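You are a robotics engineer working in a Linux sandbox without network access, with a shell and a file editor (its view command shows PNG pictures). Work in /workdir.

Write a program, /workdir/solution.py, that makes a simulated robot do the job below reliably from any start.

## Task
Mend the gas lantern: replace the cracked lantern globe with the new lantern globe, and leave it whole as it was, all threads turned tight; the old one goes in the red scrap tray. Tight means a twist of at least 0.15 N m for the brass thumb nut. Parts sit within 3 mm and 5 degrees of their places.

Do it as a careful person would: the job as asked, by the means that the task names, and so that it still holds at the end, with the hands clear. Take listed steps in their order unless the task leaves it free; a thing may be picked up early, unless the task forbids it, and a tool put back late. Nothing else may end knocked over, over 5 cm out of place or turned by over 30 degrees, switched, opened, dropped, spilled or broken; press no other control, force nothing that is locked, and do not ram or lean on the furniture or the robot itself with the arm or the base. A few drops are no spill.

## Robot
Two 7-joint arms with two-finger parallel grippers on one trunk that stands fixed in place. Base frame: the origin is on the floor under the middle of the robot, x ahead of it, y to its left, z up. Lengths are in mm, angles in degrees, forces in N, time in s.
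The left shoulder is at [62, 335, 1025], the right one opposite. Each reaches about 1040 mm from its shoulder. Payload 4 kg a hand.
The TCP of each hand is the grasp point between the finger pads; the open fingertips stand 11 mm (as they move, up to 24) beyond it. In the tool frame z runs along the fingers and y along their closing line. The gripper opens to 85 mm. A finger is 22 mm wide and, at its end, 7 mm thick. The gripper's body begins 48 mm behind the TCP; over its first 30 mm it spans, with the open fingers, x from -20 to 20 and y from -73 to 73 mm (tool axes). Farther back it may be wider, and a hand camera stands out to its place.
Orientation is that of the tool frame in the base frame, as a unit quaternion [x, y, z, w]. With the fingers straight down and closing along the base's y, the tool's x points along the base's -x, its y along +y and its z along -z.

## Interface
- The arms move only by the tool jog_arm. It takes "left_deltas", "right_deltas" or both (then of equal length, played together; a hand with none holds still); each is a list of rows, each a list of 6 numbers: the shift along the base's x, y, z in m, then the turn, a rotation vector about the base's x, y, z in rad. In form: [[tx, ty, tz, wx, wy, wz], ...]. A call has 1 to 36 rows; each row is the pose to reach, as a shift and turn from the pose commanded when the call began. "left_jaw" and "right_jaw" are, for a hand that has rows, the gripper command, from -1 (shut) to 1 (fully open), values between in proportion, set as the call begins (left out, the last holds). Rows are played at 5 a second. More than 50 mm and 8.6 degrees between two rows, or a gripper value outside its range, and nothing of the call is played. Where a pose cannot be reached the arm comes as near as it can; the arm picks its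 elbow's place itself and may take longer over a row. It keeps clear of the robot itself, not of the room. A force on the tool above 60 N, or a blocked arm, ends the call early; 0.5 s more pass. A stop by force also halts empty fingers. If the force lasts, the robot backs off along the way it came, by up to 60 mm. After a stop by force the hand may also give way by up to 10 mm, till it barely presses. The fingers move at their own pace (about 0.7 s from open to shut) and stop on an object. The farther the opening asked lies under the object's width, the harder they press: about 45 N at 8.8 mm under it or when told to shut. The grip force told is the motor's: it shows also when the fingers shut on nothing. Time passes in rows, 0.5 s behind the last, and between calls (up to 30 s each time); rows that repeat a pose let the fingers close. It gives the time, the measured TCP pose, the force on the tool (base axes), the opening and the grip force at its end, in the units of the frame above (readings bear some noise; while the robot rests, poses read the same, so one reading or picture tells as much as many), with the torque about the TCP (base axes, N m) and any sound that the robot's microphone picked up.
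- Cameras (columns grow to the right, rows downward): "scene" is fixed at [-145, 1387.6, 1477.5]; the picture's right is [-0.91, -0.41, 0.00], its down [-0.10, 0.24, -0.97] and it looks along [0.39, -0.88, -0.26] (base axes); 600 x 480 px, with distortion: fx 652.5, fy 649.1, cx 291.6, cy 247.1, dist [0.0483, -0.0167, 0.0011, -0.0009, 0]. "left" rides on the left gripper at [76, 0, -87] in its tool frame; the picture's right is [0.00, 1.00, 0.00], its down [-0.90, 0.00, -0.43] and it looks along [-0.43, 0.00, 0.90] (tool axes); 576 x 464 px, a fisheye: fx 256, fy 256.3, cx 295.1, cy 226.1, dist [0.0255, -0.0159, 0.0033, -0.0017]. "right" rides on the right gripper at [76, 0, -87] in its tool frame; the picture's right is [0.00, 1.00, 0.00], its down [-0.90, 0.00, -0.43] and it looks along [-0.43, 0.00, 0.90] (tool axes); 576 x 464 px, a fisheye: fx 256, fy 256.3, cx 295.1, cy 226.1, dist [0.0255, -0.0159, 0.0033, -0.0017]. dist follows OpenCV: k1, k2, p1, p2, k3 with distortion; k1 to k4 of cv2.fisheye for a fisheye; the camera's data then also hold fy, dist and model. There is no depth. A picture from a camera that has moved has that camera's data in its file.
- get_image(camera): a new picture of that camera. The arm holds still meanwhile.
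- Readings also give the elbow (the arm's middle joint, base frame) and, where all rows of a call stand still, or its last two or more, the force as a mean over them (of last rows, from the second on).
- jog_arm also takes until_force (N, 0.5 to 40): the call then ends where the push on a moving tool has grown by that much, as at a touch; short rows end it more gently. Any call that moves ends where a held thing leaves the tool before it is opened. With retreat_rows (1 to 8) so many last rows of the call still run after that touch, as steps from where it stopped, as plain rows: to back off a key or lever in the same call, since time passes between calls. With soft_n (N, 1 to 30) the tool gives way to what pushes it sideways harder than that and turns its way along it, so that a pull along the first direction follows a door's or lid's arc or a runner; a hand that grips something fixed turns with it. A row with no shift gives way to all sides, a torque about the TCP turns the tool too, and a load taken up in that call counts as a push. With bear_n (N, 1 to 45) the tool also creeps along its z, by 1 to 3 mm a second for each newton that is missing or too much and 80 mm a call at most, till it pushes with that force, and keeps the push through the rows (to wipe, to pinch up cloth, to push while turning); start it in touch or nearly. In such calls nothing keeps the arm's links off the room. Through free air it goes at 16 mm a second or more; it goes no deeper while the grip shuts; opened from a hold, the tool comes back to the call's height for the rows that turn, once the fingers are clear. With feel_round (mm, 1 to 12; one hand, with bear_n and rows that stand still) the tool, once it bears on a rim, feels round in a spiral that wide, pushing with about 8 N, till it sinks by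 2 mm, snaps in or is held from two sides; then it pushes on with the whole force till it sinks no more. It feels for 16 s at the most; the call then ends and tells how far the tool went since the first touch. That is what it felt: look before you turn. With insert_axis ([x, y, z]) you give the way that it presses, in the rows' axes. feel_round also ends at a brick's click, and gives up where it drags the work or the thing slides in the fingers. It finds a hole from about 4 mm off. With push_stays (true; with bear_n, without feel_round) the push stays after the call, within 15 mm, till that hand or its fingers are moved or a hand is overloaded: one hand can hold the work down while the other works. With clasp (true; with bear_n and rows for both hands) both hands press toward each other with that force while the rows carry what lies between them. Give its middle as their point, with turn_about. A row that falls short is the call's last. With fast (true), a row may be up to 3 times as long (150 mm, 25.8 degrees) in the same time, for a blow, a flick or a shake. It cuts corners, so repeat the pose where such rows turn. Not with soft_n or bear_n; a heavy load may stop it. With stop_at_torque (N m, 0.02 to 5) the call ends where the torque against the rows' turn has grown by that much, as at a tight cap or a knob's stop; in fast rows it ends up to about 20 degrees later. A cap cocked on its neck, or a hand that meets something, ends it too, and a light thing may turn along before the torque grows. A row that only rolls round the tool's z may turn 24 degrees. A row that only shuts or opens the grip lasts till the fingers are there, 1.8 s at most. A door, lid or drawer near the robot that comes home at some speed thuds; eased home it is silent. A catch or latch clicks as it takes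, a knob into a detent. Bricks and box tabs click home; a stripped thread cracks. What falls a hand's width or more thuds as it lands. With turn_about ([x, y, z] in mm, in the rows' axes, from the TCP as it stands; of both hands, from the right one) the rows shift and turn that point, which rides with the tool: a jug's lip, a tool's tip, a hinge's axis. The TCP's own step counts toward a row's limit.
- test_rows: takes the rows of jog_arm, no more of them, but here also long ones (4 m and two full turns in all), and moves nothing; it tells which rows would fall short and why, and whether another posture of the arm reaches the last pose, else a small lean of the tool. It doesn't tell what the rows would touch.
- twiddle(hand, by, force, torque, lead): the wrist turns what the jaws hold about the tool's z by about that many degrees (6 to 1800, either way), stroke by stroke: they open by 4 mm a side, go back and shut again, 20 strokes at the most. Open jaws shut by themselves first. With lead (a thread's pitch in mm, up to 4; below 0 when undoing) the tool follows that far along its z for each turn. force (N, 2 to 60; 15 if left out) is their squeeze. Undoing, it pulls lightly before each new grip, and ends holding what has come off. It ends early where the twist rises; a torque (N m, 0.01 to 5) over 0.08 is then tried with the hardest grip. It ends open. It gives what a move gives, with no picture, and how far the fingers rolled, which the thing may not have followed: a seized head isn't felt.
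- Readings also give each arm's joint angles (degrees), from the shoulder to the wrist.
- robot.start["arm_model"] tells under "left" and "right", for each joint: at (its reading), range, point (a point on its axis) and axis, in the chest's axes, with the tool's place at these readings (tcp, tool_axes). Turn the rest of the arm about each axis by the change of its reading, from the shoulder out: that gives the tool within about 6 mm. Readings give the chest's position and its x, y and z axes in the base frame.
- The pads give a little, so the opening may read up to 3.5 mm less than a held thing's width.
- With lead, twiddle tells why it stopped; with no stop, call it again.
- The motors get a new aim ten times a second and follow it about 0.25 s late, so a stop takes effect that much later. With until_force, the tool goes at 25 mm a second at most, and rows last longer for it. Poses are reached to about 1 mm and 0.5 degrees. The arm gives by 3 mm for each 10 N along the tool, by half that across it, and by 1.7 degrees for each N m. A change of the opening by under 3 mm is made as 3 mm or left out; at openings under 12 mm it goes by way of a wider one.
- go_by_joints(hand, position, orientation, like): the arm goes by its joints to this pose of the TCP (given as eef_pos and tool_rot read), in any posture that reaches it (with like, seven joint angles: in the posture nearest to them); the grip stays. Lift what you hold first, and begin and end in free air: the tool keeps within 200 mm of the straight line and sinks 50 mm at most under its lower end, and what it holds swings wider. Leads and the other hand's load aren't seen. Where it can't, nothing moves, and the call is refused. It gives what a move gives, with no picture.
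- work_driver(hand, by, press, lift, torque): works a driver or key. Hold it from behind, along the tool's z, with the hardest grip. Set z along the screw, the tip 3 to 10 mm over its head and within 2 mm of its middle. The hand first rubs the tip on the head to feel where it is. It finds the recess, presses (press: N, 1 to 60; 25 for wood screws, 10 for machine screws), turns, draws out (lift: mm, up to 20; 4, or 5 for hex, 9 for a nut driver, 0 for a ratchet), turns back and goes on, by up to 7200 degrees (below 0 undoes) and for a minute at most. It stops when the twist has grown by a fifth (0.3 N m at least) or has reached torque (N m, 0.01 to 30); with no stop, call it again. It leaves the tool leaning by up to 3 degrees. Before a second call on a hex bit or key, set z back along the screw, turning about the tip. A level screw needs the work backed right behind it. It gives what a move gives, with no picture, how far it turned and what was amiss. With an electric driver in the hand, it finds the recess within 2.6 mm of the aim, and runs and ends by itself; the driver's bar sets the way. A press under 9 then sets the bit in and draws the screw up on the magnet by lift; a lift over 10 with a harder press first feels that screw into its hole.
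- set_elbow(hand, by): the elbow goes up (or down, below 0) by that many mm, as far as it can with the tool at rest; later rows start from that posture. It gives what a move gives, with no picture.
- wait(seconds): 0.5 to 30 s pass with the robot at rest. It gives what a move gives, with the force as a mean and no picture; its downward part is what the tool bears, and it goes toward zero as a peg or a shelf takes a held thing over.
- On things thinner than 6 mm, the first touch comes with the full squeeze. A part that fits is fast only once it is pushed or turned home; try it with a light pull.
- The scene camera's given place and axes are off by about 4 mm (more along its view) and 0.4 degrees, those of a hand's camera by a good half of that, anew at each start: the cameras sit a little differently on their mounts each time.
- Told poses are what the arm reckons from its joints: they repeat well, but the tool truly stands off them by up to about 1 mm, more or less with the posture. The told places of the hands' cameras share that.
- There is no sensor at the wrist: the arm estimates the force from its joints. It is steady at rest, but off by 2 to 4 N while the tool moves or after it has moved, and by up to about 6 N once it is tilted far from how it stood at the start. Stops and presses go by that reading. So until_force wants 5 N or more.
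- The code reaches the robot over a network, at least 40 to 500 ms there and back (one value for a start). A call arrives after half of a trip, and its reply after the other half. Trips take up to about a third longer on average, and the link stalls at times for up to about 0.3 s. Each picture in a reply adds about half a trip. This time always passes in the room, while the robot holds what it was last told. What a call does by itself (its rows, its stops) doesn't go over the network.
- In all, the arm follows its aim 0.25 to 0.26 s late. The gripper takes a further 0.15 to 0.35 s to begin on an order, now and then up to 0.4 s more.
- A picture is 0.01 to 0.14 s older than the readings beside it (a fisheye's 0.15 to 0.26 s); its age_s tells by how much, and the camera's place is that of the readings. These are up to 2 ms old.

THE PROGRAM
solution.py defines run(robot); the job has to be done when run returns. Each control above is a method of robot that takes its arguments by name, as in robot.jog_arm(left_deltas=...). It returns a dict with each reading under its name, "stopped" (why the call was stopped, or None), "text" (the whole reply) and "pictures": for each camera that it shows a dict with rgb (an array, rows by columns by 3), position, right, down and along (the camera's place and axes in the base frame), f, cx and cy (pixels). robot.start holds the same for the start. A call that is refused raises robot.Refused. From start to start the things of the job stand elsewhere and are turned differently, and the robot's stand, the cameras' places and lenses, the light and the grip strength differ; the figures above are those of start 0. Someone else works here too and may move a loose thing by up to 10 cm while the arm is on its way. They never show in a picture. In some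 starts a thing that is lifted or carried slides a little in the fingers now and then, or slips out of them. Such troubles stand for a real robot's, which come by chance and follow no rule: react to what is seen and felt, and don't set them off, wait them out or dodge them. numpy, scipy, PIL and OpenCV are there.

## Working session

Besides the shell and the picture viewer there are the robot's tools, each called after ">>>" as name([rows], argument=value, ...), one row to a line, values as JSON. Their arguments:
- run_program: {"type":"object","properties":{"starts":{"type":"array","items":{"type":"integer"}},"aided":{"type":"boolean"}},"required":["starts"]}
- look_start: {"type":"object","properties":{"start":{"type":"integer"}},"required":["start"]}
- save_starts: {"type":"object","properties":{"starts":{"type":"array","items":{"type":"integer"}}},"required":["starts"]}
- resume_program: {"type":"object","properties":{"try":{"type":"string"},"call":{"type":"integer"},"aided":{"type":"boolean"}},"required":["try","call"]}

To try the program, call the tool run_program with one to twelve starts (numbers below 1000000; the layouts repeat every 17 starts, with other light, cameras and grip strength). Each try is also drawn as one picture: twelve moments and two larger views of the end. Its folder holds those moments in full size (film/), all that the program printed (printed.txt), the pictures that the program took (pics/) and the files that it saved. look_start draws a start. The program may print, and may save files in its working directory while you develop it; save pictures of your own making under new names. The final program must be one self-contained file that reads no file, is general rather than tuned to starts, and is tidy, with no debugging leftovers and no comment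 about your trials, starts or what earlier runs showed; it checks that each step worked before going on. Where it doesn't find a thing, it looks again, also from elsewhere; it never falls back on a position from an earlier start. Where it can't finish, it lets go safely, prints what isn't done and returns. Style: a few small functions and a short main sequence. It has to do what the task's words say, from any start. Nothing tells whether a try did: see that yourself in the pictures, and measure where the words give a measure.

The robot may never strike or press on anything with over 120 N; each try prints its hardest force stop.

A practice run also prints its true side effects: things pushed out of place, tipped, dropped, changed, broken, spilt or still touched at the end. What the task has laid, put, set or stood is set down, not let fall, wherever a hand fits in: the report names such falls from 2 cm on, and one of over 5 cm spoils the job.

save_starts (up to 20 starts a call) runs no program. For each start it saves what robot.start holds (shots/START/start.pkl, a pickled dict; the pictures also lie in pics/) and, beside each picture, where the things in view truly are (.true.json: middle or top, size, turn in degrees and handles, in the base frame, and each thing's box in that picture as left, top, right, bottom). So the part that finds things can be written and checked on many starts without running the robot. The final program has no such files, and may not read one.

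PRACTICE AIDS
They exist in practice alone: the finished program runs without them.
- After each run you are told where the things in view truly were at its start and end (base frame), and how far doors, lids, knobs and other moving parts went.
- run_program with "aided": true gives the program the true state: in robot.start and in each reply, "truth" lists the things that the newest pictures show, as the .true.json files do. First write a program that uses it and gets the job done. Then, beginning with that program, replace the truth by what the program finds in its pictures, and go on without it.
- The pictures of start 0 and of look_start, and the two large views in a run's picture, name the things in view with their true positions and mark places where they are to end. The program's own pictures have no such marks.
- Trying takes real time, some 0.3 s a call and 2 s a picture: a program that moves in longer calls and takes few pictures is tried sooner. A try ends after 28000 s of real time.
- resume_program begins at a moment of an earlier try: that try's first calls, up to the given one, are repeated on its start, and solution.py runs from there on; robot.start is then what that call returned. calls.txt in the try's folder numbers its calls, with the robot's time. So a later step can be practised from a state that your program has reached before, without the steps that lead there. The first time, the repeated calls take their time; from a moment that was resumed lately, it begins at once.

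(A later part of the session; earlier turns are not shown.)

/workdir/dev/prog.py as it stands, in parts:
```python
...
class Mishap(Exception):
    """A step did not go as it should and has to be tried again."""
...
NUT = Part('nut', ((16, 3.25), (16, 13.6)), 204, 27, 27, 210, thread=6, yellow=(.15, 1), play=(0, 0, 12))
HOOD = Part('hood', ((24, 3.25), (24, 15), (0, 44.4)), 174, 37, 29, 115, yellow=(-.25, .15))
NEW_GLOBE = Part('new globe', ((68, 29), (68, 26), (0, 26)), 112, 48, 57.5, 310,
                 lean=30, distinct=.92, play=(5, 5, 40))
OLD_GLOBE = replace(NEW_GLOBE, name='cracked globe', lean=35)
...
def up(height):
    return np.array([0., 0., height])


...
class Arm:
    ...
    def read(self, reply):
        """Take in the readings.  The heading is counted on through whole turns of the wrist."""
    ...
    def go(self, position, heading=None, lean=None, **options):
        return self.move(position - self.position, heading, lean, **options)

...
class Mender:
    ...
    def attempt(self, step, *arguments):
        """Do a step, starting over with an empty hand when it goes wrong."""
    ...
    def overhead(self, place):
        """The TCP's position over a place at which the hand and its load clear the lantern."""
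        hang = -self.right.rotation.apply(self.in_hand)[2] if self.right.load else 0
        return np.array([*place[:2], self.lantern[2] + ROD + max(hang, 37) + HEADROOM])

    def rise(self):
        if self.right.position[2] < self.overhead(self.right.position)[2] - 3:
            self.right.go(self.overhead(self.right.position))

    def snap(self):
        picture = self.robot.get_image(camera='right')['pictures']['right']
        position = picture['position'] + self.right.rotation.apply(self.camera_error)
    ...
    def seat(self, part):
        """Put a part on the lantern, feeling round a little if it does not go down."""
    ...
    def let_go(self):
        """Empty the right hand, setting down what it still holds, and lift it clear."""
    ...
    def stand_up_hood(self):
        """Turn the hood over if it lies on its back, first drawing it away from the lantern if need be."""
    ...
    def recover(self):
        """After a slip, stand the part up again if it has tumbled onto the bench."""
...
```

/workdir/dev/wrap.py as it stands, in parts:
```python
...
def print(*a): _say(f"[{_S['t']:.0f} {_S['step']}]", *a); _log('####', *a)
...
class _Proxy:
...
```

```bash
cd /workdir; python3 - <<'EOF'
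p='dev/prog.py'; s=open(p).read()
old='''    def rise(self):
        if self.right.position[2] < self.overhead(self.right.position)[2] - 3:
            self.right.go(self.overhead(self.right.position))
'''
new='''    def rise(self):
        """Lift the hand clear, righting it if it is tipped back: the wrist cannot hold that high up."""
        arm = self.right
        if arm.position[2] < self.overhead(arm.position)[2] - 3:
            arm.go(self.overhead(arm.position), lean=0 if arm.lean < -10 else None)
'''
assert old in s
open(p,'w').write(s.replace(old,new))
EOF
cat > dev/exp12.py <<'EOF'

def run(robot):
    p = _Proxy(robot); m = Mender.__new__(Mender); _S['m'] = m
    m.robot = p; m.left, m.right = Arm(p, 'left'), Arm(p, 'right'); m.camera_error = np.zeros(3); m.blocked = []; m.in_hand = np.zeros(3)
    m.lantern = np.array([507.,53,859.5]); m.tray = np.array([532.,266,864])
    m.places = {NUT: np.array([507.,-125,859.5]), HOOD: m.lantern + up(174), NEW_GLOBE: m.lantern + up(112), OLD_GLOBE: np.array([529.,267,864])}
    arm = m.right; print('at', arm.position, arm.heading, arm.lean, arm.width)
    m.let_go(); print('risen', arm.position, arm.heading, arm.lean)
    arm.lost = NUT; m.recover(); print('stood up', m.places[NUT])
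EOF
cat dev/prog.py dev/wrap.py dev/exp12.py > solution.py
grep -a -B7 -A2 "^c107 " runs/039_start32/log.txt | cut -c1-120; grep -n "67[0-9]\.\|68[0-9]\." runs/039_start32/calls.txt | head
```

```text
c100 658.6 r [ 569.6 -224.2 1008.7] h-51 l0 w 75.5 F [ 1.3  0.4 -0.4] j [ 14  30   4  72  -2  77 -62]   
c101 662.1 r [ 569.1 -224.4 1008.9] h128 l0 w 75.5 F [ 0.8 -0.5  0.4] j [-19  45 -66  71  40  88  88]   
c102 664.7 r [ 569.1 -223.2 1008.8] h128 l-60 w 75.5 F [-3.9 -2.1 -1.2] j [ 17  41 -41  97  80  95  44]   
c103 672.2 r [ 568.4 -223.4  909. ] h128 l-60 w 74.7 F [-4.3 -2.6  2.7] j [ 19  51 -38 101  84  92  30] {'until_force': 
c104 673.5 r [ 568.9 -224.4  909. ] h128 l-60 w 85.1 F [-3.9 -2.5  1.4] j [ 19  51 -38 102  84  92  31]   
c105 675.7 r [ 552.6 -203.1  924.1] h128 l-60 w 85.1 F [-3.  -3.9 -0.2] j [ 22  50 -38 100  81  94  31]   
c106 677.6 r [ 552.8 -204.1 1127.4] h128 l-60 w 85.1 F [-3.8 -2.6 -0.2] j [ 18  32 -44  87  75 102  59]   
c107 681.0 r [ 534.5 -236.7 1128.4] h64 l-28 w 85.1 F [-0.5 -0.5 -1. ] j [ 34  41  33  41   3 118  60]   right hand out 
  pic 23 call 108
    sight hood (130, 150, 0) [ 581.9 -254.1  859.5] 0.76 err [ -0.1 -10.1  -9.5] tilt 13 age 0
332:332 672.2 s jog_arm
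333:333 673.5 s jog_arm
334:334 675.7 s jog_arm
335:335 677.6 s jog_arm
336:336 681.0 s jog_arm
337:337 681.3 s get_image
338:338 684.5 s jog_arm
339:339 684.8 s get_image
340:340 686.2 s jog_arm
341:341 686.5 s get_image
```

>>> resume_program(try="054_start5713", call=292)

```text
start 5713: the program ran to its end; ended at 581 s after 26 calls; force stops 0; side effects: none; picture: runs/056_start5713/film.png
truly, at the start (base frame, mm): new lantern globe middle [532.0, -86.0, 894.0], turned 141.0 degrees; lantern hood middle [505.0, 50.0, 1046.0], turned -90.0 degrees; brass thumb nut middle [505.0, 50.0, 1066.0], turned -90.0 degrees; cracked lantern globe middle [505.0, 50.0, 1006.0], turned -90.0 degrees; red scrap tray top [532.0, 266.0, 864.0], turned -55.0 degrees; purple gas lantern middle [505.0, 50.0, 964.0], turned -90.0 degrees; red scrap tray middle [532.0, 266.0, 872.0], turned -55.0 degrees; lantern leaflet middle [694.0, -80.0, 993.0], turned -90.0 degrees
truly, at the end (base frame, mm): new lantern globe middle [506.0, 50.0, 1006.0], turned 146.0 degrees; lantern hood middle [507.0, 51.0, 1046.0], turned -91.0 degrees; brass thumb nut middle [506.0, -121.0, 868.0], turned 168.0 degrees; cracked lantern globe middle [529.0, 267.0, 898.0], turned -90.0 degrees; red scrap tray top [532.0, 266.0, 864.0], turned -55.0 degrees; purple gas lantern middle [506.0, 51.0, 964.0], turned -90.0 degrees; lantern leaflet middle [696.0, -80.0, 993.0], turned -90.0 degrees; green lime middle [769.0, 161.0, 880.0], turned 108.0 degrees; red scrap tray middle [532.0, 266.0, 872.0], turned -55.0 degrees; green lime middle [749.0, 216.0, 880.0], turned 108.0 degrees; pressure lamp middle [467.0, -551.0, 1051.0], turned 0.0 degrees; chilli sauce bottle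 middle [581.0, -48.0, 525.0], turned -93.0 degrees; pressure lamp air pump middle [555.0, -545.0, 1024.0], slid to -0.0 (shut 0.0, open 35.0)
truly, parts that move: roti press handle turns from 0 (shut) to 80 (open) degrees: -0 at the start, -0 to -0 on the way, -0 at the end; pressure lamp air pump slides from 0 (shut) to 35 (open) mm: -0 at the start, -0 to -0 on the way, -0 at the end; pressure lamp spark button slides from 0 (shut) to 4 (open) mm: -0 at the start, -0 to -0 on the way, -0 at the end; pressure lamp fuel valve turns from 0 (shut) to 120 (open) degrees: 0 at the start, 0 to 0 on the way, 0 at the end; coconut press plate slides from 0 (shut) to 122 (open) mm: 0 at the start, 0 to 0 on the way, 0 at the end
[535 ] at [ 515.4 -127.7  895.2] -34.80589754345499 -34.00457103187071 0.0
[537 ] risen [ 515.3 -128.3 1127.3] -34.9130267192553 -0.04056090285855793
[580 ] stood up [ 506.3 -119.6  859.5]
```

```bash
cd /workdir; grep -c "out of reach" runs/056_start5713/log.txt; grep -n "righting it" dev/prog.py; grep -a -m3 "top tip\|DROP" runs/039_start32/log.txt | cut -c1-120; cat > dev/exp13.py <<'EOF'

def run(robot):
    p = _Proxy(robot); m = Mender.__new__(Mender); _S['m'] = m
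    m.robot = p; m.left, m.right = Arm(p, 'left'), Arm(p, 'right'); m.camera_error = np.array([-0.8,1.5,1.3]); m.in_hand = np.zeros(3); m.blocked = []
    m.lantern = np.array([555.,0,859.5]); m.tray = np.array([534.,160,864])
    m.places = {NUT: np.array([555.,-212,859.5]), HOOD: np.array([582.,-244,859.5]), NEW_GLOBE: m.lantern + up(112), OLD_GLOBE: np.array([528.,155,864])}
    arm = m.right; print('at', arm.position, arm.heading, arm.lean, arm.width)
    m.rise(); print('risen', arm.position, arm.heading, arm.lean)
    m.stand_up_hood()
    for step in ((m.seat, HOOD), (m.screw_on_nut,), (m.withdraw,)):
        print(m.attempt(*step))
EOF
cat dev/prog.py dev/wrap.py dev/exp13.py > solution.py
```

```text
0
336:        """Lift the hand clear, righting it if it is tipped back: the wrist cannot hold that high up."""
    top tip [554.7   0.8 859.5] 1.12 
    top tip [554.7   0.8 859.5] 1.06 ('err', array([-0.3,  0.8]), 0)
#### DROP 50 (array([  36., -218.,   14.]), 174, 'age', 0)
```

>>> resume_program(try="039_start32", call=334)

```text
start 32: the program crashed; ended at 729 s after 19 calls; force stops 0; side effects: gl hood is still touched; picture: runs/057_start32/film.png
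truly, at the start (base frame, mm): new lantern globe middle [543.0, -119.0, 894.0], turned -150.0 degrees; lantern hood middle [555.0, 0.0, 1046.0], turned -90.0 degrees; brass thumb nut middle [555.0, 0.0, 1066.0], turned -90.0 degrees; cracked lantern globe middle [555.0, 0.0, 1006.0], turned -90.0 degrees; red scrap tray top [534.0, 160.0, 864.0], turned -93.0 degrees; purple gas lantern middle [555.0, 0.0, 964.0], turned -90.0 degrees; red scrap tray middle [534.0, 160.0, 872.0], turned -93.0 degrees
truly, at the end (base frame, mm): new lantern globe middle [555.0, 2.0, 1006.0], turned -147.0 degrees; lantern hood middle [553.0, -203.0, 874.0], turned -29.0 degrees; brass thumb nut middle [555.0, -232.0, 868.0], turned -107.0 degrees; cracked lantern globe middle [528.0, 155.0, 898.0], turned -90.0 degrees; red scrap tray top [534.0, 160.0, 864.0], turned -93.0 degrees; purple gas lantern middle [555.0, 0.0, 964.0], turned -90.0 degrees; lantern leaflet middle [740.0, -134.0, 993.0], turned -92.0 degrees; red scrap tray middle [534.0, 160.0, 872.0], turned -93.0 degrees; roti press handle middle [890.0, -90.0, 1017.0], turned to -0.0 degrees (shut 0.0, open 80.0); green lime middle [819.0, 111.0, 880.0], turned 108.0 degrees; pressure lamp middle [517.0, -601.0, 1051.0], turned 0.0 degrees; green lime middle [799.0, 166.0, 880.0], turned 108.0 degrees
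truly, parts that move: roti press handle turns from 0 (shut) to 80 (open) degrees: -0 at the start, -0 to -0 on the way, -0 at the end; pressure lamp air pump slides from 0 (shut) to 35 (open) mm: -0 at the start, -0 to -0 on the way, -0 at the end; pressure lamp spark button slides from 0 (shut) to 4 (open) mm: -0 at the start, -0 to -0 on the way, -0 at the end; pressure lamp fuel valve turns from 0 (shut) to 120 (open) degrees: 0 at the start, 0 to 0 on the way, 0 at the end
[679 ] at [ 552.6 -204.   924.2] 128.08378096236197 -59.94056134757359 85.1
[681 ] risen [ 552.9 -203.8 1127.9] 128.56125976797216 -0.10701244682392007
Traceback (most recent call last):
  File "solution.py", line 905, in run
    m.stand_up_hood()
    ~~~~~~~~~~~~~~~^^
  File "solution.py", line 725, in stand_up_hood
    self.roll_hood(place)
    ~~~~~~~~~~~~~~^^^^^^^
  File "solution.py", line 703, in roll_hood
    arm.move(jaw=0)
    ~~~~~~~~^^^^^^^
  File "solution.py", line 284, in move
    raise Mishap(f'the {self.name} arm was stopped')
<run_path>.Mishap: the right arm was stopped
```

```bash
cd /workdir; cp dev/final_053.py solution.py; cut -c1-190 runs/057_start32/log.txt; ls runs/057_start32/q*.png; grep -a -A16 "^c107 " runs/039_start32/log.txt | cut -c1-150; python3 - <<'EOF'
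import cv2,glob,numpy as np
fs=sorted(glob.glob('runs/057_start32/q*.png'))[:3]+['runs/039_start32/q023.png']
cv2.imwrite('dev/v.png',np.hstack([cv2.resize(cv2.imread(f)[20:280,160:420],None,fx=1.6,fy=1.6) for f in fs]))
EOF
```

```text
#### at [ 552.6 -204.   924.2] 128.08378096236197 -59.94056134757359 85.1
c1 681.0 r [ 552.9 -203.8 1127.9] h129 l-0 w 85.1 F [0.1 0.2 0.7] j [-12  39 -66  54  37 104  91]   
#### risen [ 552.9 -203.8 1127.9] 128.56125976797216 -0.10701244682392007
c2 685.1 r [ 507.1 -257.5 1126.8] h9 l0 w 85.1 F [ 2.3  0.6 -0.6] j [-16  24 -42  67  16  94 -13]   
  pic 1 call 3
    sight hood (130, 150, 0) [ 548.1 -143.3  859.5] 1.11 
c4 687.9 r [ 478.  -171.9 1127.7] h22 l-0 w 85.1 F [ 0.8 -0.1 -0.7] j [ -6  24 -45  68  16  94 -13]   
  pic 2 call 5
    sight hood (8, 8, 0) [ 549.1 -145.3  859.5] 1.23 
c6 692.6 r [ 548.9 -144.7 1127.1] h-101 l0 w 0.0 F [ 0.3 -0.1  0.6] j [  13   32  -17   50    9  100 -126]   
c7 696.1 r [ 548.6 -145.5  990.1] h-100 l-0 w 0.0 F [ 0.7  0.1 -0.4] j [  11   32  -17   74   10   74 -128]   
c8 703.2 r [ 550.3 -145.7  903.8] h-100 l-0 w 0.0 F [ 0.4 -0.6  1.8] j [  12   37  -15   83   10   61 -129] {'until_force': 6} STOP 
c9 704.6 r [ 549.9 -144.7  903.5] h-100 l-0 w 0.0 F [0.3 0.1 1.6] j [  12   37  -15   83   10   61 -129] {'until_force': 6} STOP 
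c10 709.4 r [ 516.9 -188.   903. ] h-100 l-0 w 0.0 F [1.9 3.2 5.7] j [   7   32  -15   93    9   56 -126]   
c11 711.7 r [ 515.6 -189.8 1125.7] h-100 l-0 w 0.0 F [0.  0.9 0. ] j [   8   23  -16   63    6   94 -122]   
c12 716.6 r [ 478.  -172.1 1126.4] h21 l-0 w 84.7 F [ 0.8 -1.4  0.1] j [ -6  24 -44  68  16  94 -13]   
  pic 3 call 13
    sight hood (130, 150, 0) [ 522.6 -181.9  859.5] 1.25 
c14 718.4 r [ 449.7 -205.8 1128. ] h18 l0 w 84.7 F [0.7 0.1 0.8] j [-13  17 -44  76  12  91 -10]   
  pic 4 call 15
    sight hood (8, 8, 0) [ 522.9 -180.8  859.5] 1.26 
c16 721.6 r [ 473.8 -137.3 1127.4] h-41 l30 w 84.7 F [-1.1 -1.5  0.6] j [ 24  17 -28  81  38  86 -96]   
c17 723.8 r [ 473.8 -136.9  912.6] h-42 l60 w 84.7 F [-4.1 -2.6  2.3] j [  48   43  -18  109   71   80 -154]   
c18 727.9 r [ 505.8 -166.2  888.5] h-42 l60 w 84.7 F [-4.7 -2.8  0.7] j [  44   45  -15  111   76   74 -156] {'until_force': 6}  
c19 729.2 r [ 505.8 -166.1  888.1] h-42 l60 w 57.0 F [-4.1 -2.1  1.2] j [  44   45  -15  111   76   74 -155]  STOP stopped in row 1 (right hand): the held thing left the tool; the commanded 
runs/057_start32/q001.png
runs/057_start32/q002.png
runs/057_start32/q003.png
runs/057_start32/q004.png
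c107 681.0 r [ 534.5 -236.7 1128.4] h64 l-28 w 85.1 F [-0.5 -0.5 -1. ] j [ 34  41  33  41   3 118  60]   right hand out of reach, approached as far as
  pic 23 call 108
    sight hood (130, 150, 0) [ 581.9 -254.1  859.5] 0.76 err [ -0.1 -10.1  -9.5] tilt 13 age 0
c109 684.5 r [ 506.6 -265.7 1126.8] h9 l0 w 85.1 F [1.6 0.5 0.4] j [ 31  20  36  70 -12  93  11]   
  pic 24 call 110
    sight hood (8, 8, 0) [ 582.6 -244.   859.5] 1.00 err [ 0.6 -0.  -9.5] tilt 13 age 0
c111 686.2 r [ 470.5 -236.2 1128.1] h13 l0 w 85.1 F [ 1.2 -0.3  0.3] j [37 16 34 75 -9 92  9]   
  pic 25 call 112
    sight nut (130, 150, 0) None 0.61 true [ 580. -203.  860.] tilt 0 age 0
c113 688.8 r [ 518.4 -267.5 1128.3] h9 l-0 w 85.1 F [ 0.2 -0.6  0. ] j [ 29  22  35  66 -12  95  12]   
  pic 26 call 114
    sight hood (130, 150, 0) [ 582.  -244.7  859.5] 1.04 err [ 0.  -0.7 -9.5] tilt 13 age 0
c115 693.5 r [ 582.3 -244.7 1127. ] h122 l-0 w 49.2 F [-0.3  0.9  0.2] j [ 15  32  12  49  -6 100 116]   
c116 695.4 r [ 581.  -244.2  936.6] h121 l-0 w 49.2 F [ 1.6 -0.1  1.3] j [ 16  35  12  79  -7  67 118]   
  pic 27 call 117
    sight hood (12, 12, 0) [ 584.9 -249.8  859.5] 0.79 err [ 2.9 -5.8 -9.5] tilt 13 age 0
c118 696.8 r [ 586.1 -249.6  937.3] h122 l-0 w 49.2 F [0.2 0.7 0.5] j [ 15  35  12  78  -7  68 118]   
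```

View /workdir/dev/v.png

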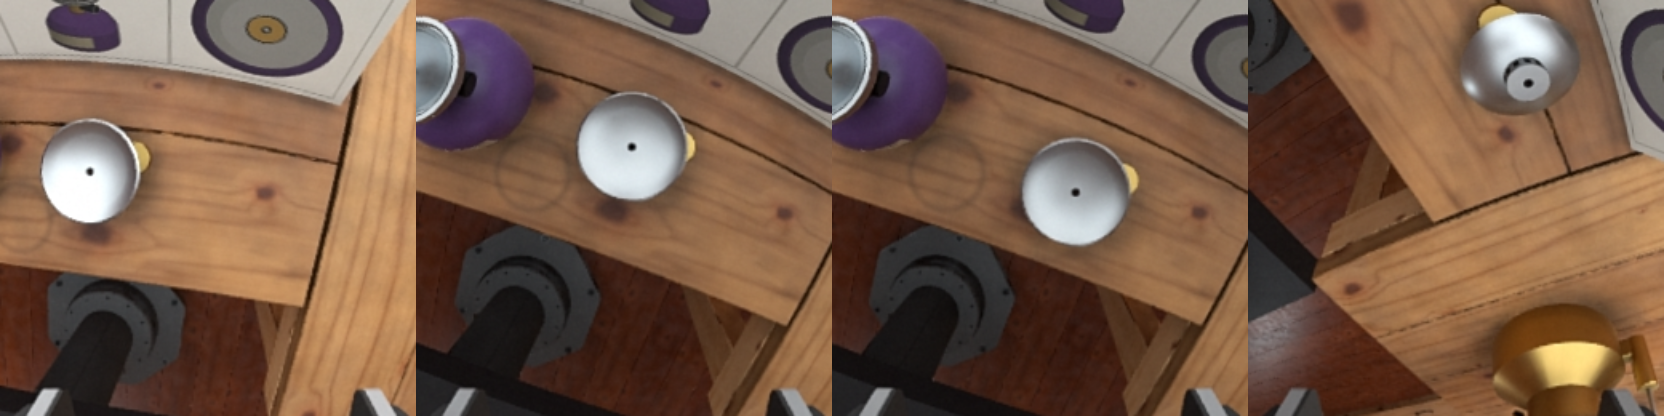

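```bash
cd /workdir; cat > dev/exp14.py <<'EOF'

def run(robot):
    def tell(tag):
        for cam in ('right', 'scene'):
            for t in robot.get_image(camera=cam).get('truth') or []:
                if t['name'] in ('lantern hood', 'brass thumb nut') and 'centre' in t: print(tag, cam, t['name'], t['centre'], 'tilt', t['tilt'])
    tell('before')
    arm = Arm(robot, 'right'); arm.go(np.array([*arm.position[:2], 1127.5]))
    tell('after a straight rise')
EOF
cat dev/prog.py dev/exp14.py > solution.py
```

```text
(no output)
```

>>> resume_program(try="039_start32", call=334, aided=true)

```text
start 32: the program ran to its end; ended at 682 s after 5 calls; force stops 0; side effects: none; picture: runs/058_start32/film.png
truly, at the start (base frame, mm): new lantern globe middle [543.0, -119.0, 894.0], turned -150.0 degrees; lantern hood middle [555.0, 0.0, 1046.0], turned -90.0 degrees; brass thumb nut middle [555.0, 0.0, 1066.0], turned -90.0 degrees; cracked lantern globe middle [555.0, 0.0, 1006.0], turned -90.0 degrees; red scrap tray top [534.0, 160.0, 864.0], turned -93.0 degrees; purple gas lantern middle [555.0, 0.0, 964.0], turned -90.0 degrees; red scrap tray middle [534.0, 160.0, 872.0], turned -93.0 degrees
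truly, at the end (base frame, mm): new lantern globe middle [555.0, 2.0, 1006.0], turned -147.0 degrees; lantern hood middle [549.0, -147.0, 873.0], turned -37.0 degrees; brass thumb nut middle [563.0, -181.0, 868.0], turned -91.0 degrees; cracked lantern globe middle [528.0, 155.0, 898.0], turned -90.0 degrees; red scrap tray top [534.0, 160.0, 864.0], turned -93.0 degrees; lantern leaflet middle [740.0, -134.0, 993.0], turned -92.0 degrees; purple gas lantern middle [555.0, 0.0, 964.0], turned -90.0 degrees; roti press handle middle [890.0, -90.0, 1017.0], turned to -0.0 degrees (shut 0.0, open 80.0); pressure lamp air pump middle [605.0, -595.0, 1024.0], slid to -0.0 (shut 0.0, open 35.0); pressure lamp middle [517.0, -601.0, 1051.0], turned 0.0 degrees; red scrap tray middle [534.0, 160.0, 872.0], turned -93.0 degrees
truly, parts that move: roti press handle turns from 0 (shut) to 80 (open) degrees: -0 at the start, -0 to -0 on the way, -0 at the end; pressure lamp air pump slides from 0 (shut) to 35 (open) mm: -0 at the start, -0 to -0 on the way, -0 at the end; pressure lamp spark button slides from 0 (shut) to 4 (open) mm: -0 at the start, -0 to -0 on the way, -0 at the end
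before right lantern hood [549.0, -147.0, 873.0] tilt 175
before scene lantern hood [549.0, -147.0, 873.0] tilt 175
after a straight rise right lantern hood [549.0, -147.0, 873.0] tilt 175
after a straight rise right brass thumb nut [563.0, -181.0, 868.0] tilt 0
after a straight rise scene lantern hood [549.0, -147.0, 873.0] tilt 175
after a straight rise scene brass thumb nut [563.0, -181.0, 868.0] tilt 0
```

```bash
cd /workdir; cp dev/final_053.py solution.py
```

```text
(no output)
```

```bash
cd /workdir; cat > dev/exp13.py <<'EOF'

def run(robot):
    p = _Proxy(robot); m = Mender.__new__(Mender); _S['m'] = m
    m.robot = p; m.left, m.right = Arm(p, 'left'), Arm(p, 'right'); m.camera_error = np.array([-0.8,1.5,1.3]); m.in_hand = np.zeros(3); m.blocked = []
    m.lantern = np.array([555.,0,859.5]); m.tray = np.array([534.,160,864])
    m.places = {NUT: np.array([555.,-212,859.5]), HOOD: np.array([582.,-244,859.5]), NEW_GLOBE: m.lantern + up(112), OLD_GLOBE: np.array([528.,155,864])}
    arm = m.right; m.rise(); first = [True]
    def seat_hood():
        if first[0]:
            first[0] = False; arm.lost = HOOD; raise Mishap('fallen')
        m.seat(HOOD)
    for step in ((seat_hood,), (m.screw_on_nut,), (m.withdraw,)):
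        print(m.attempt(*step))
EOF
cat dev/prog.py dev/wrap.py dev/exp13.py > solution.py
```

```text
(no output)
```

>>> resume_program(try="039_start32", call=334)

```text
start 32: the program ran to its end; ended at 1211 s after 246 calls; force stops 0; side effects: none; picture: runs/059_start32/film.png
truly, at the start (base frame, mm): new lantern globe middle [543.0, -119.0, 894.0], turned -150.0 degrees; lantern hood middle [555.0, 0.0, 1046.0], turned -90.0 degrees; brass thumb nut middle [555.0, 0.0, 1066.0], turned -90.0 degrees; cracked lantern globe middle [555.0, 0.0, 1006.0], turned -90.0 degrees; red scrap tray top [534.0, 160.0, 864.0], turned -93.0 degrees; purple gas lantern middle [555.0, 0.0, 964.0], turned -90.0 degrees; red scrap tray middle [534.0, 160.0, 872.0], turned -93.0 degrees
truly, at the end (base frame, mm): new lantern globe middle [554.0, 2.0, 1006.0], turned -148.0 degrees; lantern hood middle [553.0, 1.0, 1046.0], turned -50.0 degrees; brass thumb nut middle [554.0, 1.0, 1066.0], turned -163.0 degrees; cracked lantern globe middle [528.0, 155.0, 898.0], turned -90.0 degrees; red scrap tray top [534.0, 160.0, 864.0], turned -93.0 degrees; purple gas lantern middle [554.0, 1.0, 964.0], turned -90.0 degrees; lantern leaflet middle [744.0, -134.0, 993.0], turned -91.0 degrees; red scrap tray middle [534.0, 160.0, 872.0], turned -93.0 degrees
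truly, parts that move: roti press handle turns from 0 (shut) to 80 (open) degrees: -0 at the start, -0 to -0 on the way, -0 at the end; pressure lamp air pump slides from 0 (shut) to 35 (open) mm: -0 at the start, -0 to -0 on the way, -0 at the end; pressure lamp spark button slides from 0 (shut) to 4 (open) mm: -0 at the start, -0 to -0 on the way, -0 at the end; pressure lamp fuel valve turns from 0 (shut) to 120 (open) degrees: 0 at the start, 0 to 0 on the way, 0 at the end
[681 seat_hood ] Mishap: fallen.
[730 seat_hood ] Mishap: the right arm was stopped.
[758 seat_hood ] Mishap: the right arm was stopped.
[785 seat_hood ] Mishap: the fingers missed the hood.
[810 seat_hood ] Mishap: the fingers missed the hood.
[873 seat_hood ] True
[903 screw_on_nut ] TCP [  17.2 -112.3  109.3]
[903 screw_on_nut ] Mishap: the nut slipped out.
[1202 screw_on_nut ] True
[1211 withdraw ] True
```

```bash
cd /workdir; cp dev/final_053.py solution.py; grep -ac "out of reach" runs/059_start32/log.txt; grep -a "torque asked" runs/059_start32/log.txt | tail -1 | cut -c150-
```

```text
0
que': 0.25, 'lead': 1} STOP fingers rolled: 2.0 | strokes: 2 | stopped: the twist at the wrist rose to the torque asked for
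```

```bash
cd /workdir; cp dev/prog.py solution.py; cp dev/prog.py dev/final_060.py; diff dev/final_053.py solution.py; python3 -c "import solution"; md5sum solution.py
```

```text
336,337c336,339
<         if self.right.position[2] < self.overhead(self.right.position)[2] - 3:
<             self.right.go(self.overhead(self.right.position))
---
>         """Lift the hand clear, righting it if it is tipped back: the wrist cannot hold that high up."""
>         arm = self.right
>         if arm.position[2] < self.overhead(arm.position)[2] - 3:
>             arm.go(self.overhead(arm.position), lean=0 if arm.lean < -10 else None)
9413ddbc7426fa220396d2d9e5f8ed9d  solution.py
```

>>> run_program(starts=[6001,6002,6003,6004,6005,6006,6007,6008,6009,6010,6011,6012])

```text
start 6001: the program ran to its end; ended at 732 s after 347 calls; force stops 0; side effects: none; picture: runs/060_start6001/film.png
truly, at the start (base frame, mm): new lantern globe middle [477.0, -134.0, 894.0], turned -145.0 degrees; lantern hood middle [505.0, 0.0, 1046.0], turned -90.0 degrees; brass thumb nut middle [505.0, 0.0, 1066.0], turned -90.0 degrees; cracked lantern globe middle [505.0, 0.0, 1006.0], turned -90.0 degrees; red scrap tray top [596.0, 182.0, 864.0], turned -101.0 degrees; purple gas lantern middle [505.0, 0.0, 964.0], turned -90.0 degrees; red scrap tray middle [596.0, 182.0, 872.0], turned -101.0 degrees; lantern leaflet middle [694.0, -130.0, 993.0], turned -90.0 degrees
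truly, at the end (base frame, mm): new lantern globe middle [504.0, 0.0, 1006.0], turned -146.0 degrees; lantern hood middle [505.0, 0.0, 1046.0], turned -96.0 degrees; brass thumb nut middle [504.0, 0.0, 1066.0], turned 78.0 degrees; cracked lantern globe middle [596.0, 184.0, 898.0], turned -90.0 degrees; red scrap tray top [596.0, 182.0, 864.0], turned -101.0 degrees; purple gas lantern middle [504.0, 0.0, 964.0], turned -90.0 degrees; lantern leaflet middle [694.0, -130.0, 993.0], turned -90.0 degrees
truly, parts that move: roti press handle turns from 0 (shut) to 80 (open) degrees: -0 at the start, -0 to -0 on the way, -0 at the end; pressure lamp air pump slides from 0 (shut) to 35 (open) mm: -0 at the start, -0 to -0 on the way, -0 at the end; pressure lamp spark button slides from 0 (shut) to 4 (open) mm: -0 at the start, -0 to -0 on the way, -0 at the end; pressure lamp fuel valve turns from 0 (shut) to 120 (open) degrees: 0 at the start, 0 to 0 on the way, 0 at the end; coconut press plate slides from 0 (shut) to 122 (open) mm: 0 at the start, 0 to 0 on the way, 0 at the end

start 6002: the program ran to its end; ended at 556 s after 307 calls; force stops 0; side effects: none; picture: runs/060_start6002/film.png
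truly, at the start (base frame, mm): new lantern globe middle [532.0, -86.0, 894.0], turned 141.0 degrees; lantern hood middle [505.0, 50.0, 1046.0], turned -90.0 degrees; brass thumb nut middle [505.0, 50.0, 1066.0], turned -90.0 degrees; cracked lantern globe middle [505.0, 50.0, 1006.0], turned -90.0 degrees; red scrap tray top [532.0, 266.0, 864.0], turned -55.0 degrees; purple gas lantern middle [505.0, 50.0, 964.0], turned -90.0 degrees; lantern leaflet middle [694.0, -80.0, 993.0], turned -90.0 degrees; red scrap tray middle [532.0, 266.0, 872.0], turned -55.0 degrees
truly, at the end (base frame, mm): new lantern globe middle [509.0, -157.0, 894.0], turned 113.0 degrees; lantern hood middle [506.0, -72.0, 872.0], turned -90.0 degrees; brass thumb nut middle [507.0, -157.0, 868.0], turned 163.0 degrees; cracked lantern globe middle [529.0, 268.0, 898.0], turned -93.0 degrees; red scrap tray top [532.0, 266.0, 864.0], turned -55.0 degrees; purple gas lantern middle [507.0, 52.0, 965.0], turned -89.0 degrees; red scrap tray middle [532.0, 266.0, 872.0], turned -55.0 degrees; lantern leaflet middle [694.0, -80.0, 993.0], turned -90.0 degrees
truly, parts that move: roti press handle turns from 0 (shut) to 80 (open) degrees: -0 at the start, -0 to -0 on the way, -0 at the end; pressure lamp air pump slides from 0 (shut) to 35 (open) mm: -0 at the start, -0 to -0 on the way, -0 at the end; pressure lamp spark button slides from 0 (shut) to 4 (open) mm: -0 at the start, -0 to -0 on the way, -0 at the end; pressure lamp fuel valve turns from 0 (shut) to 120 (open) degrees: 0 at the start, 0 to 0 on the way, 0 at the end; coconut press plate slides from 0 (shut) to 122 (open) mm: 0 at the start, 0 to 0 on the way, 0 at the end
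Mishap: the new globe slipped out.
Mishap: the new globe was not found.
Mishap: the new globe was not found.
Mishap: the new globe was not found.
Mishap: the new globe was not found.
Mishap: the new globe was not found.
Not done: fit the new globe; put the hood back; screw the nut tight

start 6003: the program ran to its end; ended at 712 s after 348 calls; force stops 0; side effects: none; picture: runs/060_start6003/film.png
truly, at the start (base frame, mm): new lantern globe middle [557.0, -165.0, 894.0], turned -47.0 degrees; lantern hood middle [555.0, 0.0, 1046.0], turned -90.0 degrees; brass thumb nut middle [555.0, 0.0, 1066.0], turned -90.0 degrees; cracked lantern globe middle [555.0, 0.0, 1006.0], turned -90.0 degrees; red scrap tray top [557.0, 232.0, 864.0], turned -77.0 degrees; purple gas lantern middle [555.0, 0.0, 964.0], turned -90.0 degrees; red scrap tray middle [557.0, 232.0, 872.0], turned -77.0 degrees
truly, at the end (base frame, mm): new lantern globe middle [554.0, -1.0, 1006.0], turned -48.0 degrees; lantern hood middle [554.0, -2.0, 1046.0], turned -101.0 degrees; brass thumb nut middle [554.0, -1.0, 1066.0], turned 94.0 degrees; cracked lantern globe middle [553.0, 234.0, 898.0], turned -92.0 degrees; red scrap tray top [557.0, 232.0, 864.0], turned -77.0 degrees; purple gas lantern middle [554.0, -1.0, 964.0], turned -91.0 degrees; lantern leaflet middle [733.0, -136.0, 993.0], turned -89.0 degrees; red scrap tray middle [557.0, 232.0, 872.0], turned -77.0 degrees
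truly, parts that move: roti press handle turns from 0 (shut) to 80 (open) degrees: -0 at the start, -0 to -0 on the way, -0 at the end; pressure lamp air pump slides from 0 (shut) to 35 (open) mm: -0 at the start, -0 to -0 on the way, -0 at the end; pressure lamp spark button slides from 0 (shut) to 4 (open) mm: -0 at the start, -0 to -0 on the way, -0 at the end; pressure lamp fuel valve turns from 0 (shut) to 120 (open) degrees: 0 at the start, 0 to 0 on the way, 0 at the end; coconut press plate slides from 0 (shut) to 122 (open) mm: 0 at the start, 0 to 0 on the way, 0 at the end

start 6004: the program ran to its end; ended at 714 s after 347 calls; force stops 0; side effects: none; picture: runs/060_start6004/film.png
truly, at the start (base frame, mm): new lantern globe middle [474.0, -146.0, 894.0], turned 155.0 degrees; lantern hood middle [505.0, 0.0, 1046.0], turned -90.0 degrees; brass thumb nut middle [505.0, 0.0, 1066.0], turned -90.0 degrees; cracked lantern globe middle [505.0, 0.0, 1006.0], turned -90.0 degrees; red scrap tray top [566.0, 223.0, 864.0], turned -107.0 degrees; purple gas lantern middle [505.0, 0.0, 964.0], turned -90.0 degrees; red scrap tray middle [566.0, 223.0, 872.0], turned -107.0 degrees; lantern leaflet middle [694.0, -130.0, 993.0], turned -90.0 degrees
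truly, at the end (base frame, mm): new lantern globe middle [504.0, 1.0, 1006.0], turned 156.0 degrees; lantern hood middle [505.0, 0.0, 1046.0], turned -96.0 degrees; brass thumb nut middle [504.0, 0.0, 1066.0], turned 85.0 degrees; cracked lantern globe middle [564.0, 227.0, 898.0], turned -90.0 degrees; red scrap tray top [566.0, 223.0, 864.0], turned -107.0 degrees; purple gas lantern middle [504.0, 0.0, 964.0], turned -90.0 degrees; lantern leaflet middle [694.0, -130.0, 993.0], turned -90.0 degrees; red scrap tray middle [566.0, 223.0, 872.0], turned -107.0 degrees
truly, parts that move: roti press handle turns from 0 (shut) to 80 (open) degrees: -0 at the start, -0 to -0 on the way, -0 at the end; pressure lamp spark button slides from 0 (shut) to 4 (open) mm: -0 at the start, -0 to -0 on the way, -0 at the end; pressure lamp air pump slides from 0 (shut) to 35 (open) mm: -0 at the start, -0 to -0 on the way, -0 at the end; pressure lamp fuel valve turns from 0 (shut) to 120 (open) degrees: 0 at the start, 0 to 0 on the way, 0 at the end; coconut press plate slides from 0 (shut) to 122 (open) mm: 0 at the start, 0 to 0 on the way, 0 at the end

start 6005: the program ran to its end; ended at 748 s after 319 calls; force stops 0; side effects: none; picture: runs/060_start6005/film.png
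truly, at the start (base frame, mm): new lantern globe middle [501.0, -187.0, 894.0], turned -16.0 degrees; lantern hood middle [505.0, -50.0, 1046.0], turned -90.0 degrees; brass thumb nut middle [505.0, -50.0, 1066.0], turned -90.0 degrees; cracked lantern globe middle [505.0, -50.0, 1006.0], turned -90.0 degrees; red scrap tray top [604.0, 115.0, 864.0], turned -93.0 degrees; purple gas lantern middle [505.0, -50.0, 964.0], turned -90.0 degrees; red scrap tray middle [604.0, 115.0, 872.0], turned -93.0 degrees
truly, at the end (base frame, mm): new lantern globe middle [506.0, -50.0, 1006.0], turned -16.0 degrees; lantern hood middle [507.0, -49.0, 1046.0], turned -86.0 degrees; brass thumb nut middle [507.0, -49.0, 1066.0], turned 93.0 degrees; cracked lantern globe middle [604.0, 116.0, 898.0], turned -89.0 degrees; red scrap tray top [604.0, 115.0, 864.0], turned -93.0 degrees; purple gas lantern middle [507.0, -49.0, 965.0], turned -90.0 degrees; lantern leaflet middle [694.0, -180.0, 993.0], turned -90.0 degrees
truly, parts that move: roti press handle turns from 0 (shut) to 80 (open) degrees: -0 at the start, -0 to -0 on the way, -0 at the end; pressure lamp air pump slides from 0 (shut) to 35 (open) mm: -0 at the start, -0 to -0 on the way, -0 at the end; pressure lamp spark button slides from 0 (shut) to 4 (open) mm: -0 at the start, -0 to -0 on the way, -0 at the end; coconut press plate slides from 0 (shut) to 122 (open) mm: 0 at the start, 0 to 0 on the way, 0 at the end; coconut press screw wheel turns from 0 (shut) to 360 (open) degrees: 0 at the start, 0 to 0 on the way, 0 at the end; pressure lamp fuel valve turns from 0 (shut) to 120 (open) degrees: 0 at the start, 0 to 0 on the way, 0 at the end

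start 6006: the program ran to its end; ended at 731 s after 345 calls; force stops 0; side effects: none; picture: runs/060_start6006/film.png
truly, at the start (base frame, mm): new lantern globe middle [554.0, -237.0, 894.0], turned -109.0 degrees; lantern hood middle [555.0, -50.0, 1046.0], turned -90.0 degrees; brass thumb nut middle [555.0, -50.0, 1066.0], turned -90.0 degrees; cracked lantern globe middle [555.0, -50.0, 1006.0], turned -90.0 degrees; red scrap tray top [640.0, 184.0, 864.0], turned -84.0 degrees; purple gas lantern middle [555.0, -50.0, 964.0], turned -90.0 degrees; red scrap tray middle [640.0, 184.0, 872.0], turned -84.0 degrees
truly, at the end (base frame, mm): new lantern globe middle [557.0, -50.0, 1006.0], turned -109.0 degrees; lantern hood middle [556.0, -51.0, 1046.0], turned -88.0 degrees; brass thumb nut middle [556.0, -50.0, 1066.0], turned 69.0 degrees; cracked lantern globe middle [639.0, 185.0, 898.0], turned -90.0 degrees; red scrap tray top [640.0, 184.0, 864.0], turned -84.0 degrees; purple gas lantern middle [556.0, -50.0, 964.0], turned -90.0 degrees; lantern leaflet middle [744.0, -180.0, 993.0], turned -90.0 degrees
truly, parts that move: roti press handle turns from 0 (shut) to 80 (open) degrees: -0 at the start, -0 to -0 on the way, -0 at the end; pressure lamp air pump slides from 0 (shut) to 35 (open) mm: -0 at the start, -0 to -0 on the way, -0 at the end; pressure lamp spark button slides from 0 (shut) to 4 (open) mm: -0 at the start, -0 to -0 on the way, -0 at the end; coconut press plate slides from 0 (shut) to 122 (open) mm: 0 at the start, 0 to 0 on the way, 0 at the end; pressure lamp fuel valve turns from 0 (shut) to 120 (open) degrees: 0 at the start, 0 to 0 on the way, 0 at the end

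start 6007: the program ran to its end; ended at 696 s after 348 calls; force stops 0; side effects: none; picture: runs/060_start6007/film.png
truly, at the start (base frame, mm): new lantern globe middle [560.0, -248.0, 894.0], turned -122.0 degrees; lantern hood middle [555.0, -100.0, 1046.0], turned -90.0 degrees; brass thumb nut middle [555.0, -100.0, 1066.0], turned -90.0 degrees; cracked lantern globe middle [555.0, -100.0, 1006.0], turned -90.0 degrees; red scrap tray top [617.0, 120.0, 864.0], turned -127.0 degrees; purple gas lantern middle [555.0, -100.0, 964.0], turned -90.0 degrees; red scrap tray middle [617.0, 120.0, 872.0], turned -127.0 degrees
truly, at the end (base frame, mm): new lantern globe middle [555.0, -100.0, 1006.0], turned -122.0 degrees; lantern hood middle [555.0, -101.0, 1046.0], turned -92.0 degrees; brass thumb nut middle [555.0, -101.0, 1066.0], turned 56.0 degrees; cracked lantern globe middle [615.0, 122.0, 898.0], turned -90.0 degrees; red scrap tray top [617.0, 120.0, 864.0], turned -127.0 degrees; purple gas lantern middle [555.0, -101.0, 964.0], turned -90.0 degrees; lantern leaflet middle [733.0, -234.0, 993.0], turned -88.0 degrees
truly, parts that move: roti press handle turns from 0 (shut) to 80 (open) degrees: -0 at the start, -0 to -0 on the way, -0 at the end; pressure lamp air pump slides from 0 (shut) to 35 (open) mm: -0 at the start, -0 to -0 on the way, -0 at the end; pressure lamp spark button slides from 0 (shut) to 4 (open) mm: -0 at the start, -0 to -0 on the way, -0 at the end; coconut press plate slides from 0 (shut) to 122 (open) mm: 0 at the start, 0 to 0 on the way, 0 at the end; pressure lamp fuel valve turns from 0 (shut) to 120 (open) degrees: 0 at the start, 0 to 0 on the way, 0 at the end

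start 6008: the program ran to its end; ended at 731 s after 346 calls; force stops 0; side effects: none; picture: runs/060_start6008/film.png
truly, at the start (base frame, mm): new lantern globe middle [579.0, -235.0, 894.0], turned 31.0 degrees; lantern hood middle [605.0, -100.0, 1046.0], turned -90.0 degrees; brass thumb nut middle [605.0, -100.0, 1066.0], turned -90.0 degrees; cracked lantern globe middle [605.0, -100.0, 1006.0], turned -90.0 degrees; red scrap tray top [651.0, 92.0, 864.0], turned -89.0 degrees; purple gas lantern middle [605.0, -100.0, 964.0], turned -90.0 degrees
truly, at the end (base frame, mm): new lantern globe middle [605.0, -99.0, 1006.0], turned 31.0 degrees; lantern hood middle [605.0, -100.0, 1046.0], turned -95.0 degrees; brass thumb nut middle [605.0, -100.0, 1066.0], turned 65.0 degrees; cracked lantern globe middle [649.0, 93.0, 898.0], turned -91.0 degrees; red scrap tray top [651.0, 92.0, 864.0], turned -89.0 degrees; purple gas lantern middle [605.0, -100.0, 964.0], turned -90.0 degrees; lantern leaflet middle [794.0, -230.0, 993.0], turned -90.0 degrees
truly, parts that move: roti press handle turns from 0 (shut) to 80 (open) degrees: -0 at the start, -0 to -0 on the way, -0 at the end; pressure lamp air pump slides from 0 (shut) to 35 (open) mm: -0 at the start, -0 to -0 on the way, -0 at the end; pressure lamp spark button slides from 0 (shut) to 4 (open) mm: -0 at the start, -0 to -0 on the way, -0 at the end; coconut press plate slides from 0 (shut) to 122 (open) mm: 0 at the start, 0 to 0 on the way, 0 at the end; pressure lamp fuel valve turns from 0 (shut) to 120 (open) degrees: 0 at the start, 0 to 0 on the way, 0 at the end

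start 6009: the program ran to its end; ended at 791 s after 348 calls; force stops 0; side effects: none; picture: runs/060_start6009/film.png
truly, at the start (base frame, mm): new lantern globe middle [618.0, -254.0, 894.0], turned -83.0 degrees; lantern hood middle [605.0, -100.0, 1046.0], turned -90.0 degrees; brass thumb nut middle [605.0, -100.0, 1066.0], turned -90.0 degrees; cracked lantern globe middle [605.0, -100.0, 1006.0], turned -90.0 degrees; red scrap tray top [655.0, 98.0, 864.0], turned -61.0 degrees
truly, at the end (base frame, mm): new lantern globe middle [604.0, -100.0, 1006.0], turned -82.0 degrees; lantern hood middle [605.0, -101.0, 1046.0], turned -79.0 degrees; brass thumb nut middle [605.0, -100.0, 1066.0], turned 68.0 degrees; cracked lantern globe middle [654.0, 98.0, 898.0], turned -90.0 degrees; red scrap tray top [655.0, 98.0, 864.0], turned -61.0 degrees; purple gas lantern middle [605.0, -100.0, 964.0], turned -90.0 degrees; lantern leaflet middle [783.0, -234.0, 993.0], turned -89.0 degrees
truly, parts that move: roti press handle turns from 0 (shut) to 80 (open) degrees: -0 at the start, -0 to -0 on the way, -0 at the end; pressure lamp air pump slides from 0 (shut) to 35 (open) mm: -0 at the start, -0 to -0 on the way, -0 at the end; pressure lamp spark button slides from 0 (shut) to 4 (open) mm: -0 at the start, -0 to -0 on the way, -0 at the end; coconut press plate slides from 0 (shut) to 122 (open) mm: 0 at the start, 0 to 0 on the way, 0 at the end; pressure lamp fuel valve turns from 0 (shut) to 120 (open) degrees: 0 at the start, 0 to 0 on the way, 0 at the end

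start 6010: the program ran to its end; ended at 840 s after 347 calls; force stops 0; side effects: none; picture: runs/060_start6010/film.png
truly, at the start (base frame, mm): new lantern globe middle [545.0, -242.0, 894.0], turned -13.0 degrees; lantern hood middle [555.0, -100.0, 1046.0], turned -90.0 degrees; brass thumb nut middle [555.0, -100.0, 1066.0], turned -90.0 degrees; cracked lantern globe middle [555.0, -100.0, 1006.0], turned -90.0 degrees; red scrap tray top [554.0, 128.0, 864.0], turned -109.0 degrees; purple gas lantern middle [555.0, -100.0, 964.0], turned -90.0 degrees; red scrap tray middle [554.0, 128.0, 872.0], turned -109.0 degrees
truly, at the end (base frame, mm): new lantern globe middle [554.0, -101.0, 1006.0], turned -13.0 degrees; lantern hood middle [554.0, -101.0, 1046.0], turned -91.0 degrees; brass thumb nut middle [554.0, -101.0, 1066.0], turned 61.0 degrees; cracked lantern globe middle [550.0, 126.0, 898.0], turned -90.0 degrees; red scrap tray top [554.0, 128.0, 864.0], turned -109.0 degrees; purple gas lantern middle [554.0, -101.0, 964.0], turned -91.0 degrees; lantern leaflet middle [744.0, -230.0, 993.0], turned -90.0 degrees
truly, parts that move: roti press handle turns from 0 (shut) to 80 (open) degrees: -0 at the start, -0 to -0 on the way, -0 at the end; pressure lamp air pump slides from 0 (shut) to 35 (open) mm: -0 at the start, -0 to -0 on the way, -0 at the end; pressure lamp spark button slides from 0 (shut) to 4 (open) mm: -0 at the start, -0 to -0 on the way, -0 at the end; coconut press plate slides from 0 (shut) to 122 (open) mm: 0 at the start, 0 to 0 on the way, 0 at the end; pressure lamp fuel valve turns from 0 (shut) to 120 (open) degrees: 0 at the start, 0 to 0 on the way, 0 at the end

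start 6011: the program ran to its end; ended at 782 s after 347 calls; force stops 0; side effects: none; picture: runs/060_start6011/film.png
truly, at the start (base frame, mm): new lantern globe middle [556.0, -172.0, 894.0], turned 67.0 degrees; lantern hood middle [555.0, -50.0, 1046.0], turned -90.0 degrees; brass thumb nut middle [555.0, -50.0, 1066.0], turned -90.0 degrees; cracked lantern globe middle [555.0, -50.0, 1006.0], turned -90.0 degrees; red scrap tray top [553.0, 190.0, 864.0], turned -78.0 degrees; purple gas lantern middle [555.0, -50.0, 964.0], turned -90.0 degrees; red scrap tray middle [553.0, 190.0, 872.0], turned -78.0 degrees
truly, at the end (base frame, mm): new lantern globe middle [556.0, -50.0, 1006.0], turned 66.0 degrees; lantern hood middle [555.0, -50.0, 1046.0], turned -89.0 degrees; brass thumb nut middle [556.0, -50.0, 1066.0], turned 66.0 degrees; cracked lantern globe middle [551.0, 191.0, 898.0], turned -90.0 degrees; red scrap tray top [553.0, 190.0, 864.0], turned -78.0 degrees; purple gas lantern middle [556.0, -50.0, 964.0], turned -90.0 degrees; lantern leaflet middle [744.0, -180.0, 993.0], turned -90.0 degrees; red scrap tray middle [553.0, 190.0, 872.0], turned -78.0 degrees
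truly, parts that move: roti press handle turns from 0 (shut) to 80 (open) degrees: -0 at the start, -0 to -0 on the way, -0 at the end; pressure lamp air pump slides from 0 (shut) to 35 (open) mm: -0 at the start, -0 to -0 on the way, -0 at the end; pressure lamp spark button slides from 0 (shut) to 4 (open) mm: -0 at the start, -0 to -0 on the way, -0 at the end; coconut press plate slides from 0 (shut) to 122 (open) mm: 0 at the start, 0 to 0 on the way, 0 at the end; pressure lamp fuel valve turns from 0 (shut) to 120 (open) degrees: 0 at the start, 0 to 0 on the way, 0 at the end
Mishap: the new globe is no longer where it was.

start 6012: the program ran to its end; ended at 698 s after 345 calls; force stops 0; side effects: none; picture: runs/060_start6012/film.png
truly, at the start (base frame, mm): new lantern globe middle [527.0, -262.0, 894.0], turned -146.0 degrees; lantern hood middle [505.0, -50.0, 1046.0], turned -90.0 degrees; brass thumb nut middle [505.0, -50.0, 1066.0], turned -90.0 degrees; cracked lantern globe middle [505.0, -50.0, 1006.0], turned -90.0 degrees; red scrap tray top [600.0, 179.0, 864.0], turned -99.0 degrees; purple gas lantern middle [505.0, -50.0, 964.0], turned -90.0 degrees; red scrap tray middle [600.0, 179.0, 872.0], turned -99.0 degrees; lantern leaflet middle [690.0, -187.0, 993.0], turned -92.0 degrees
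truly, at the end (base frame, mm): new lantern globe middle [505.0, -51.0, 1006.0], turned -147.0 degrees; lantern hood middle [505.0, -51.0, 1046.0], turned -86.0 degrees; brass thumb nut middle [505.0, -50.0, 1066.0], turned 71.0 degrees; cracked lantern globe middle [596.0, 182.0, 898.0], turned -85.0 degrees; red scrap tray top [600.0, 179.0, 864.0], turned -99.0 degrees; purple gas lantern middle [505.0, -50.0, 964.0], turned -90.0 degrees; lantern leaflet middle [690.0, -187.0, 993.0], turned -92.0 degrees
truly, parts that move: roti press handle turns from 0 (shut) to 80 (open) degrees: -0 at the start, -0 to -0 on the way, -0 at the end; pressure lamp air pump slides from 0 (shut) to 35 (open) mm: -0 at the start, -0 to -0 on the way, -0 at the end; pressure lamp spark button slides from 0 (shut) to 4 (open) mm: -0 at the start, -0 to -0 on the way, -0 at the end; coconut press plate slides from 0 (shut) to 122 (open) mm: 0 at the start, 0 to 0 on the way, 0 at the end; coconut press screw wheel turns from 0 (shut) to 360 (open) degrees: 0 at the start, 0 to 0 on the way, 0 at the end; pressure lamp fuel valve turns from 0 (shut) to 120 (open) degrees: 0 at the start, 0 to 0 on the way, 0 at the end
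```

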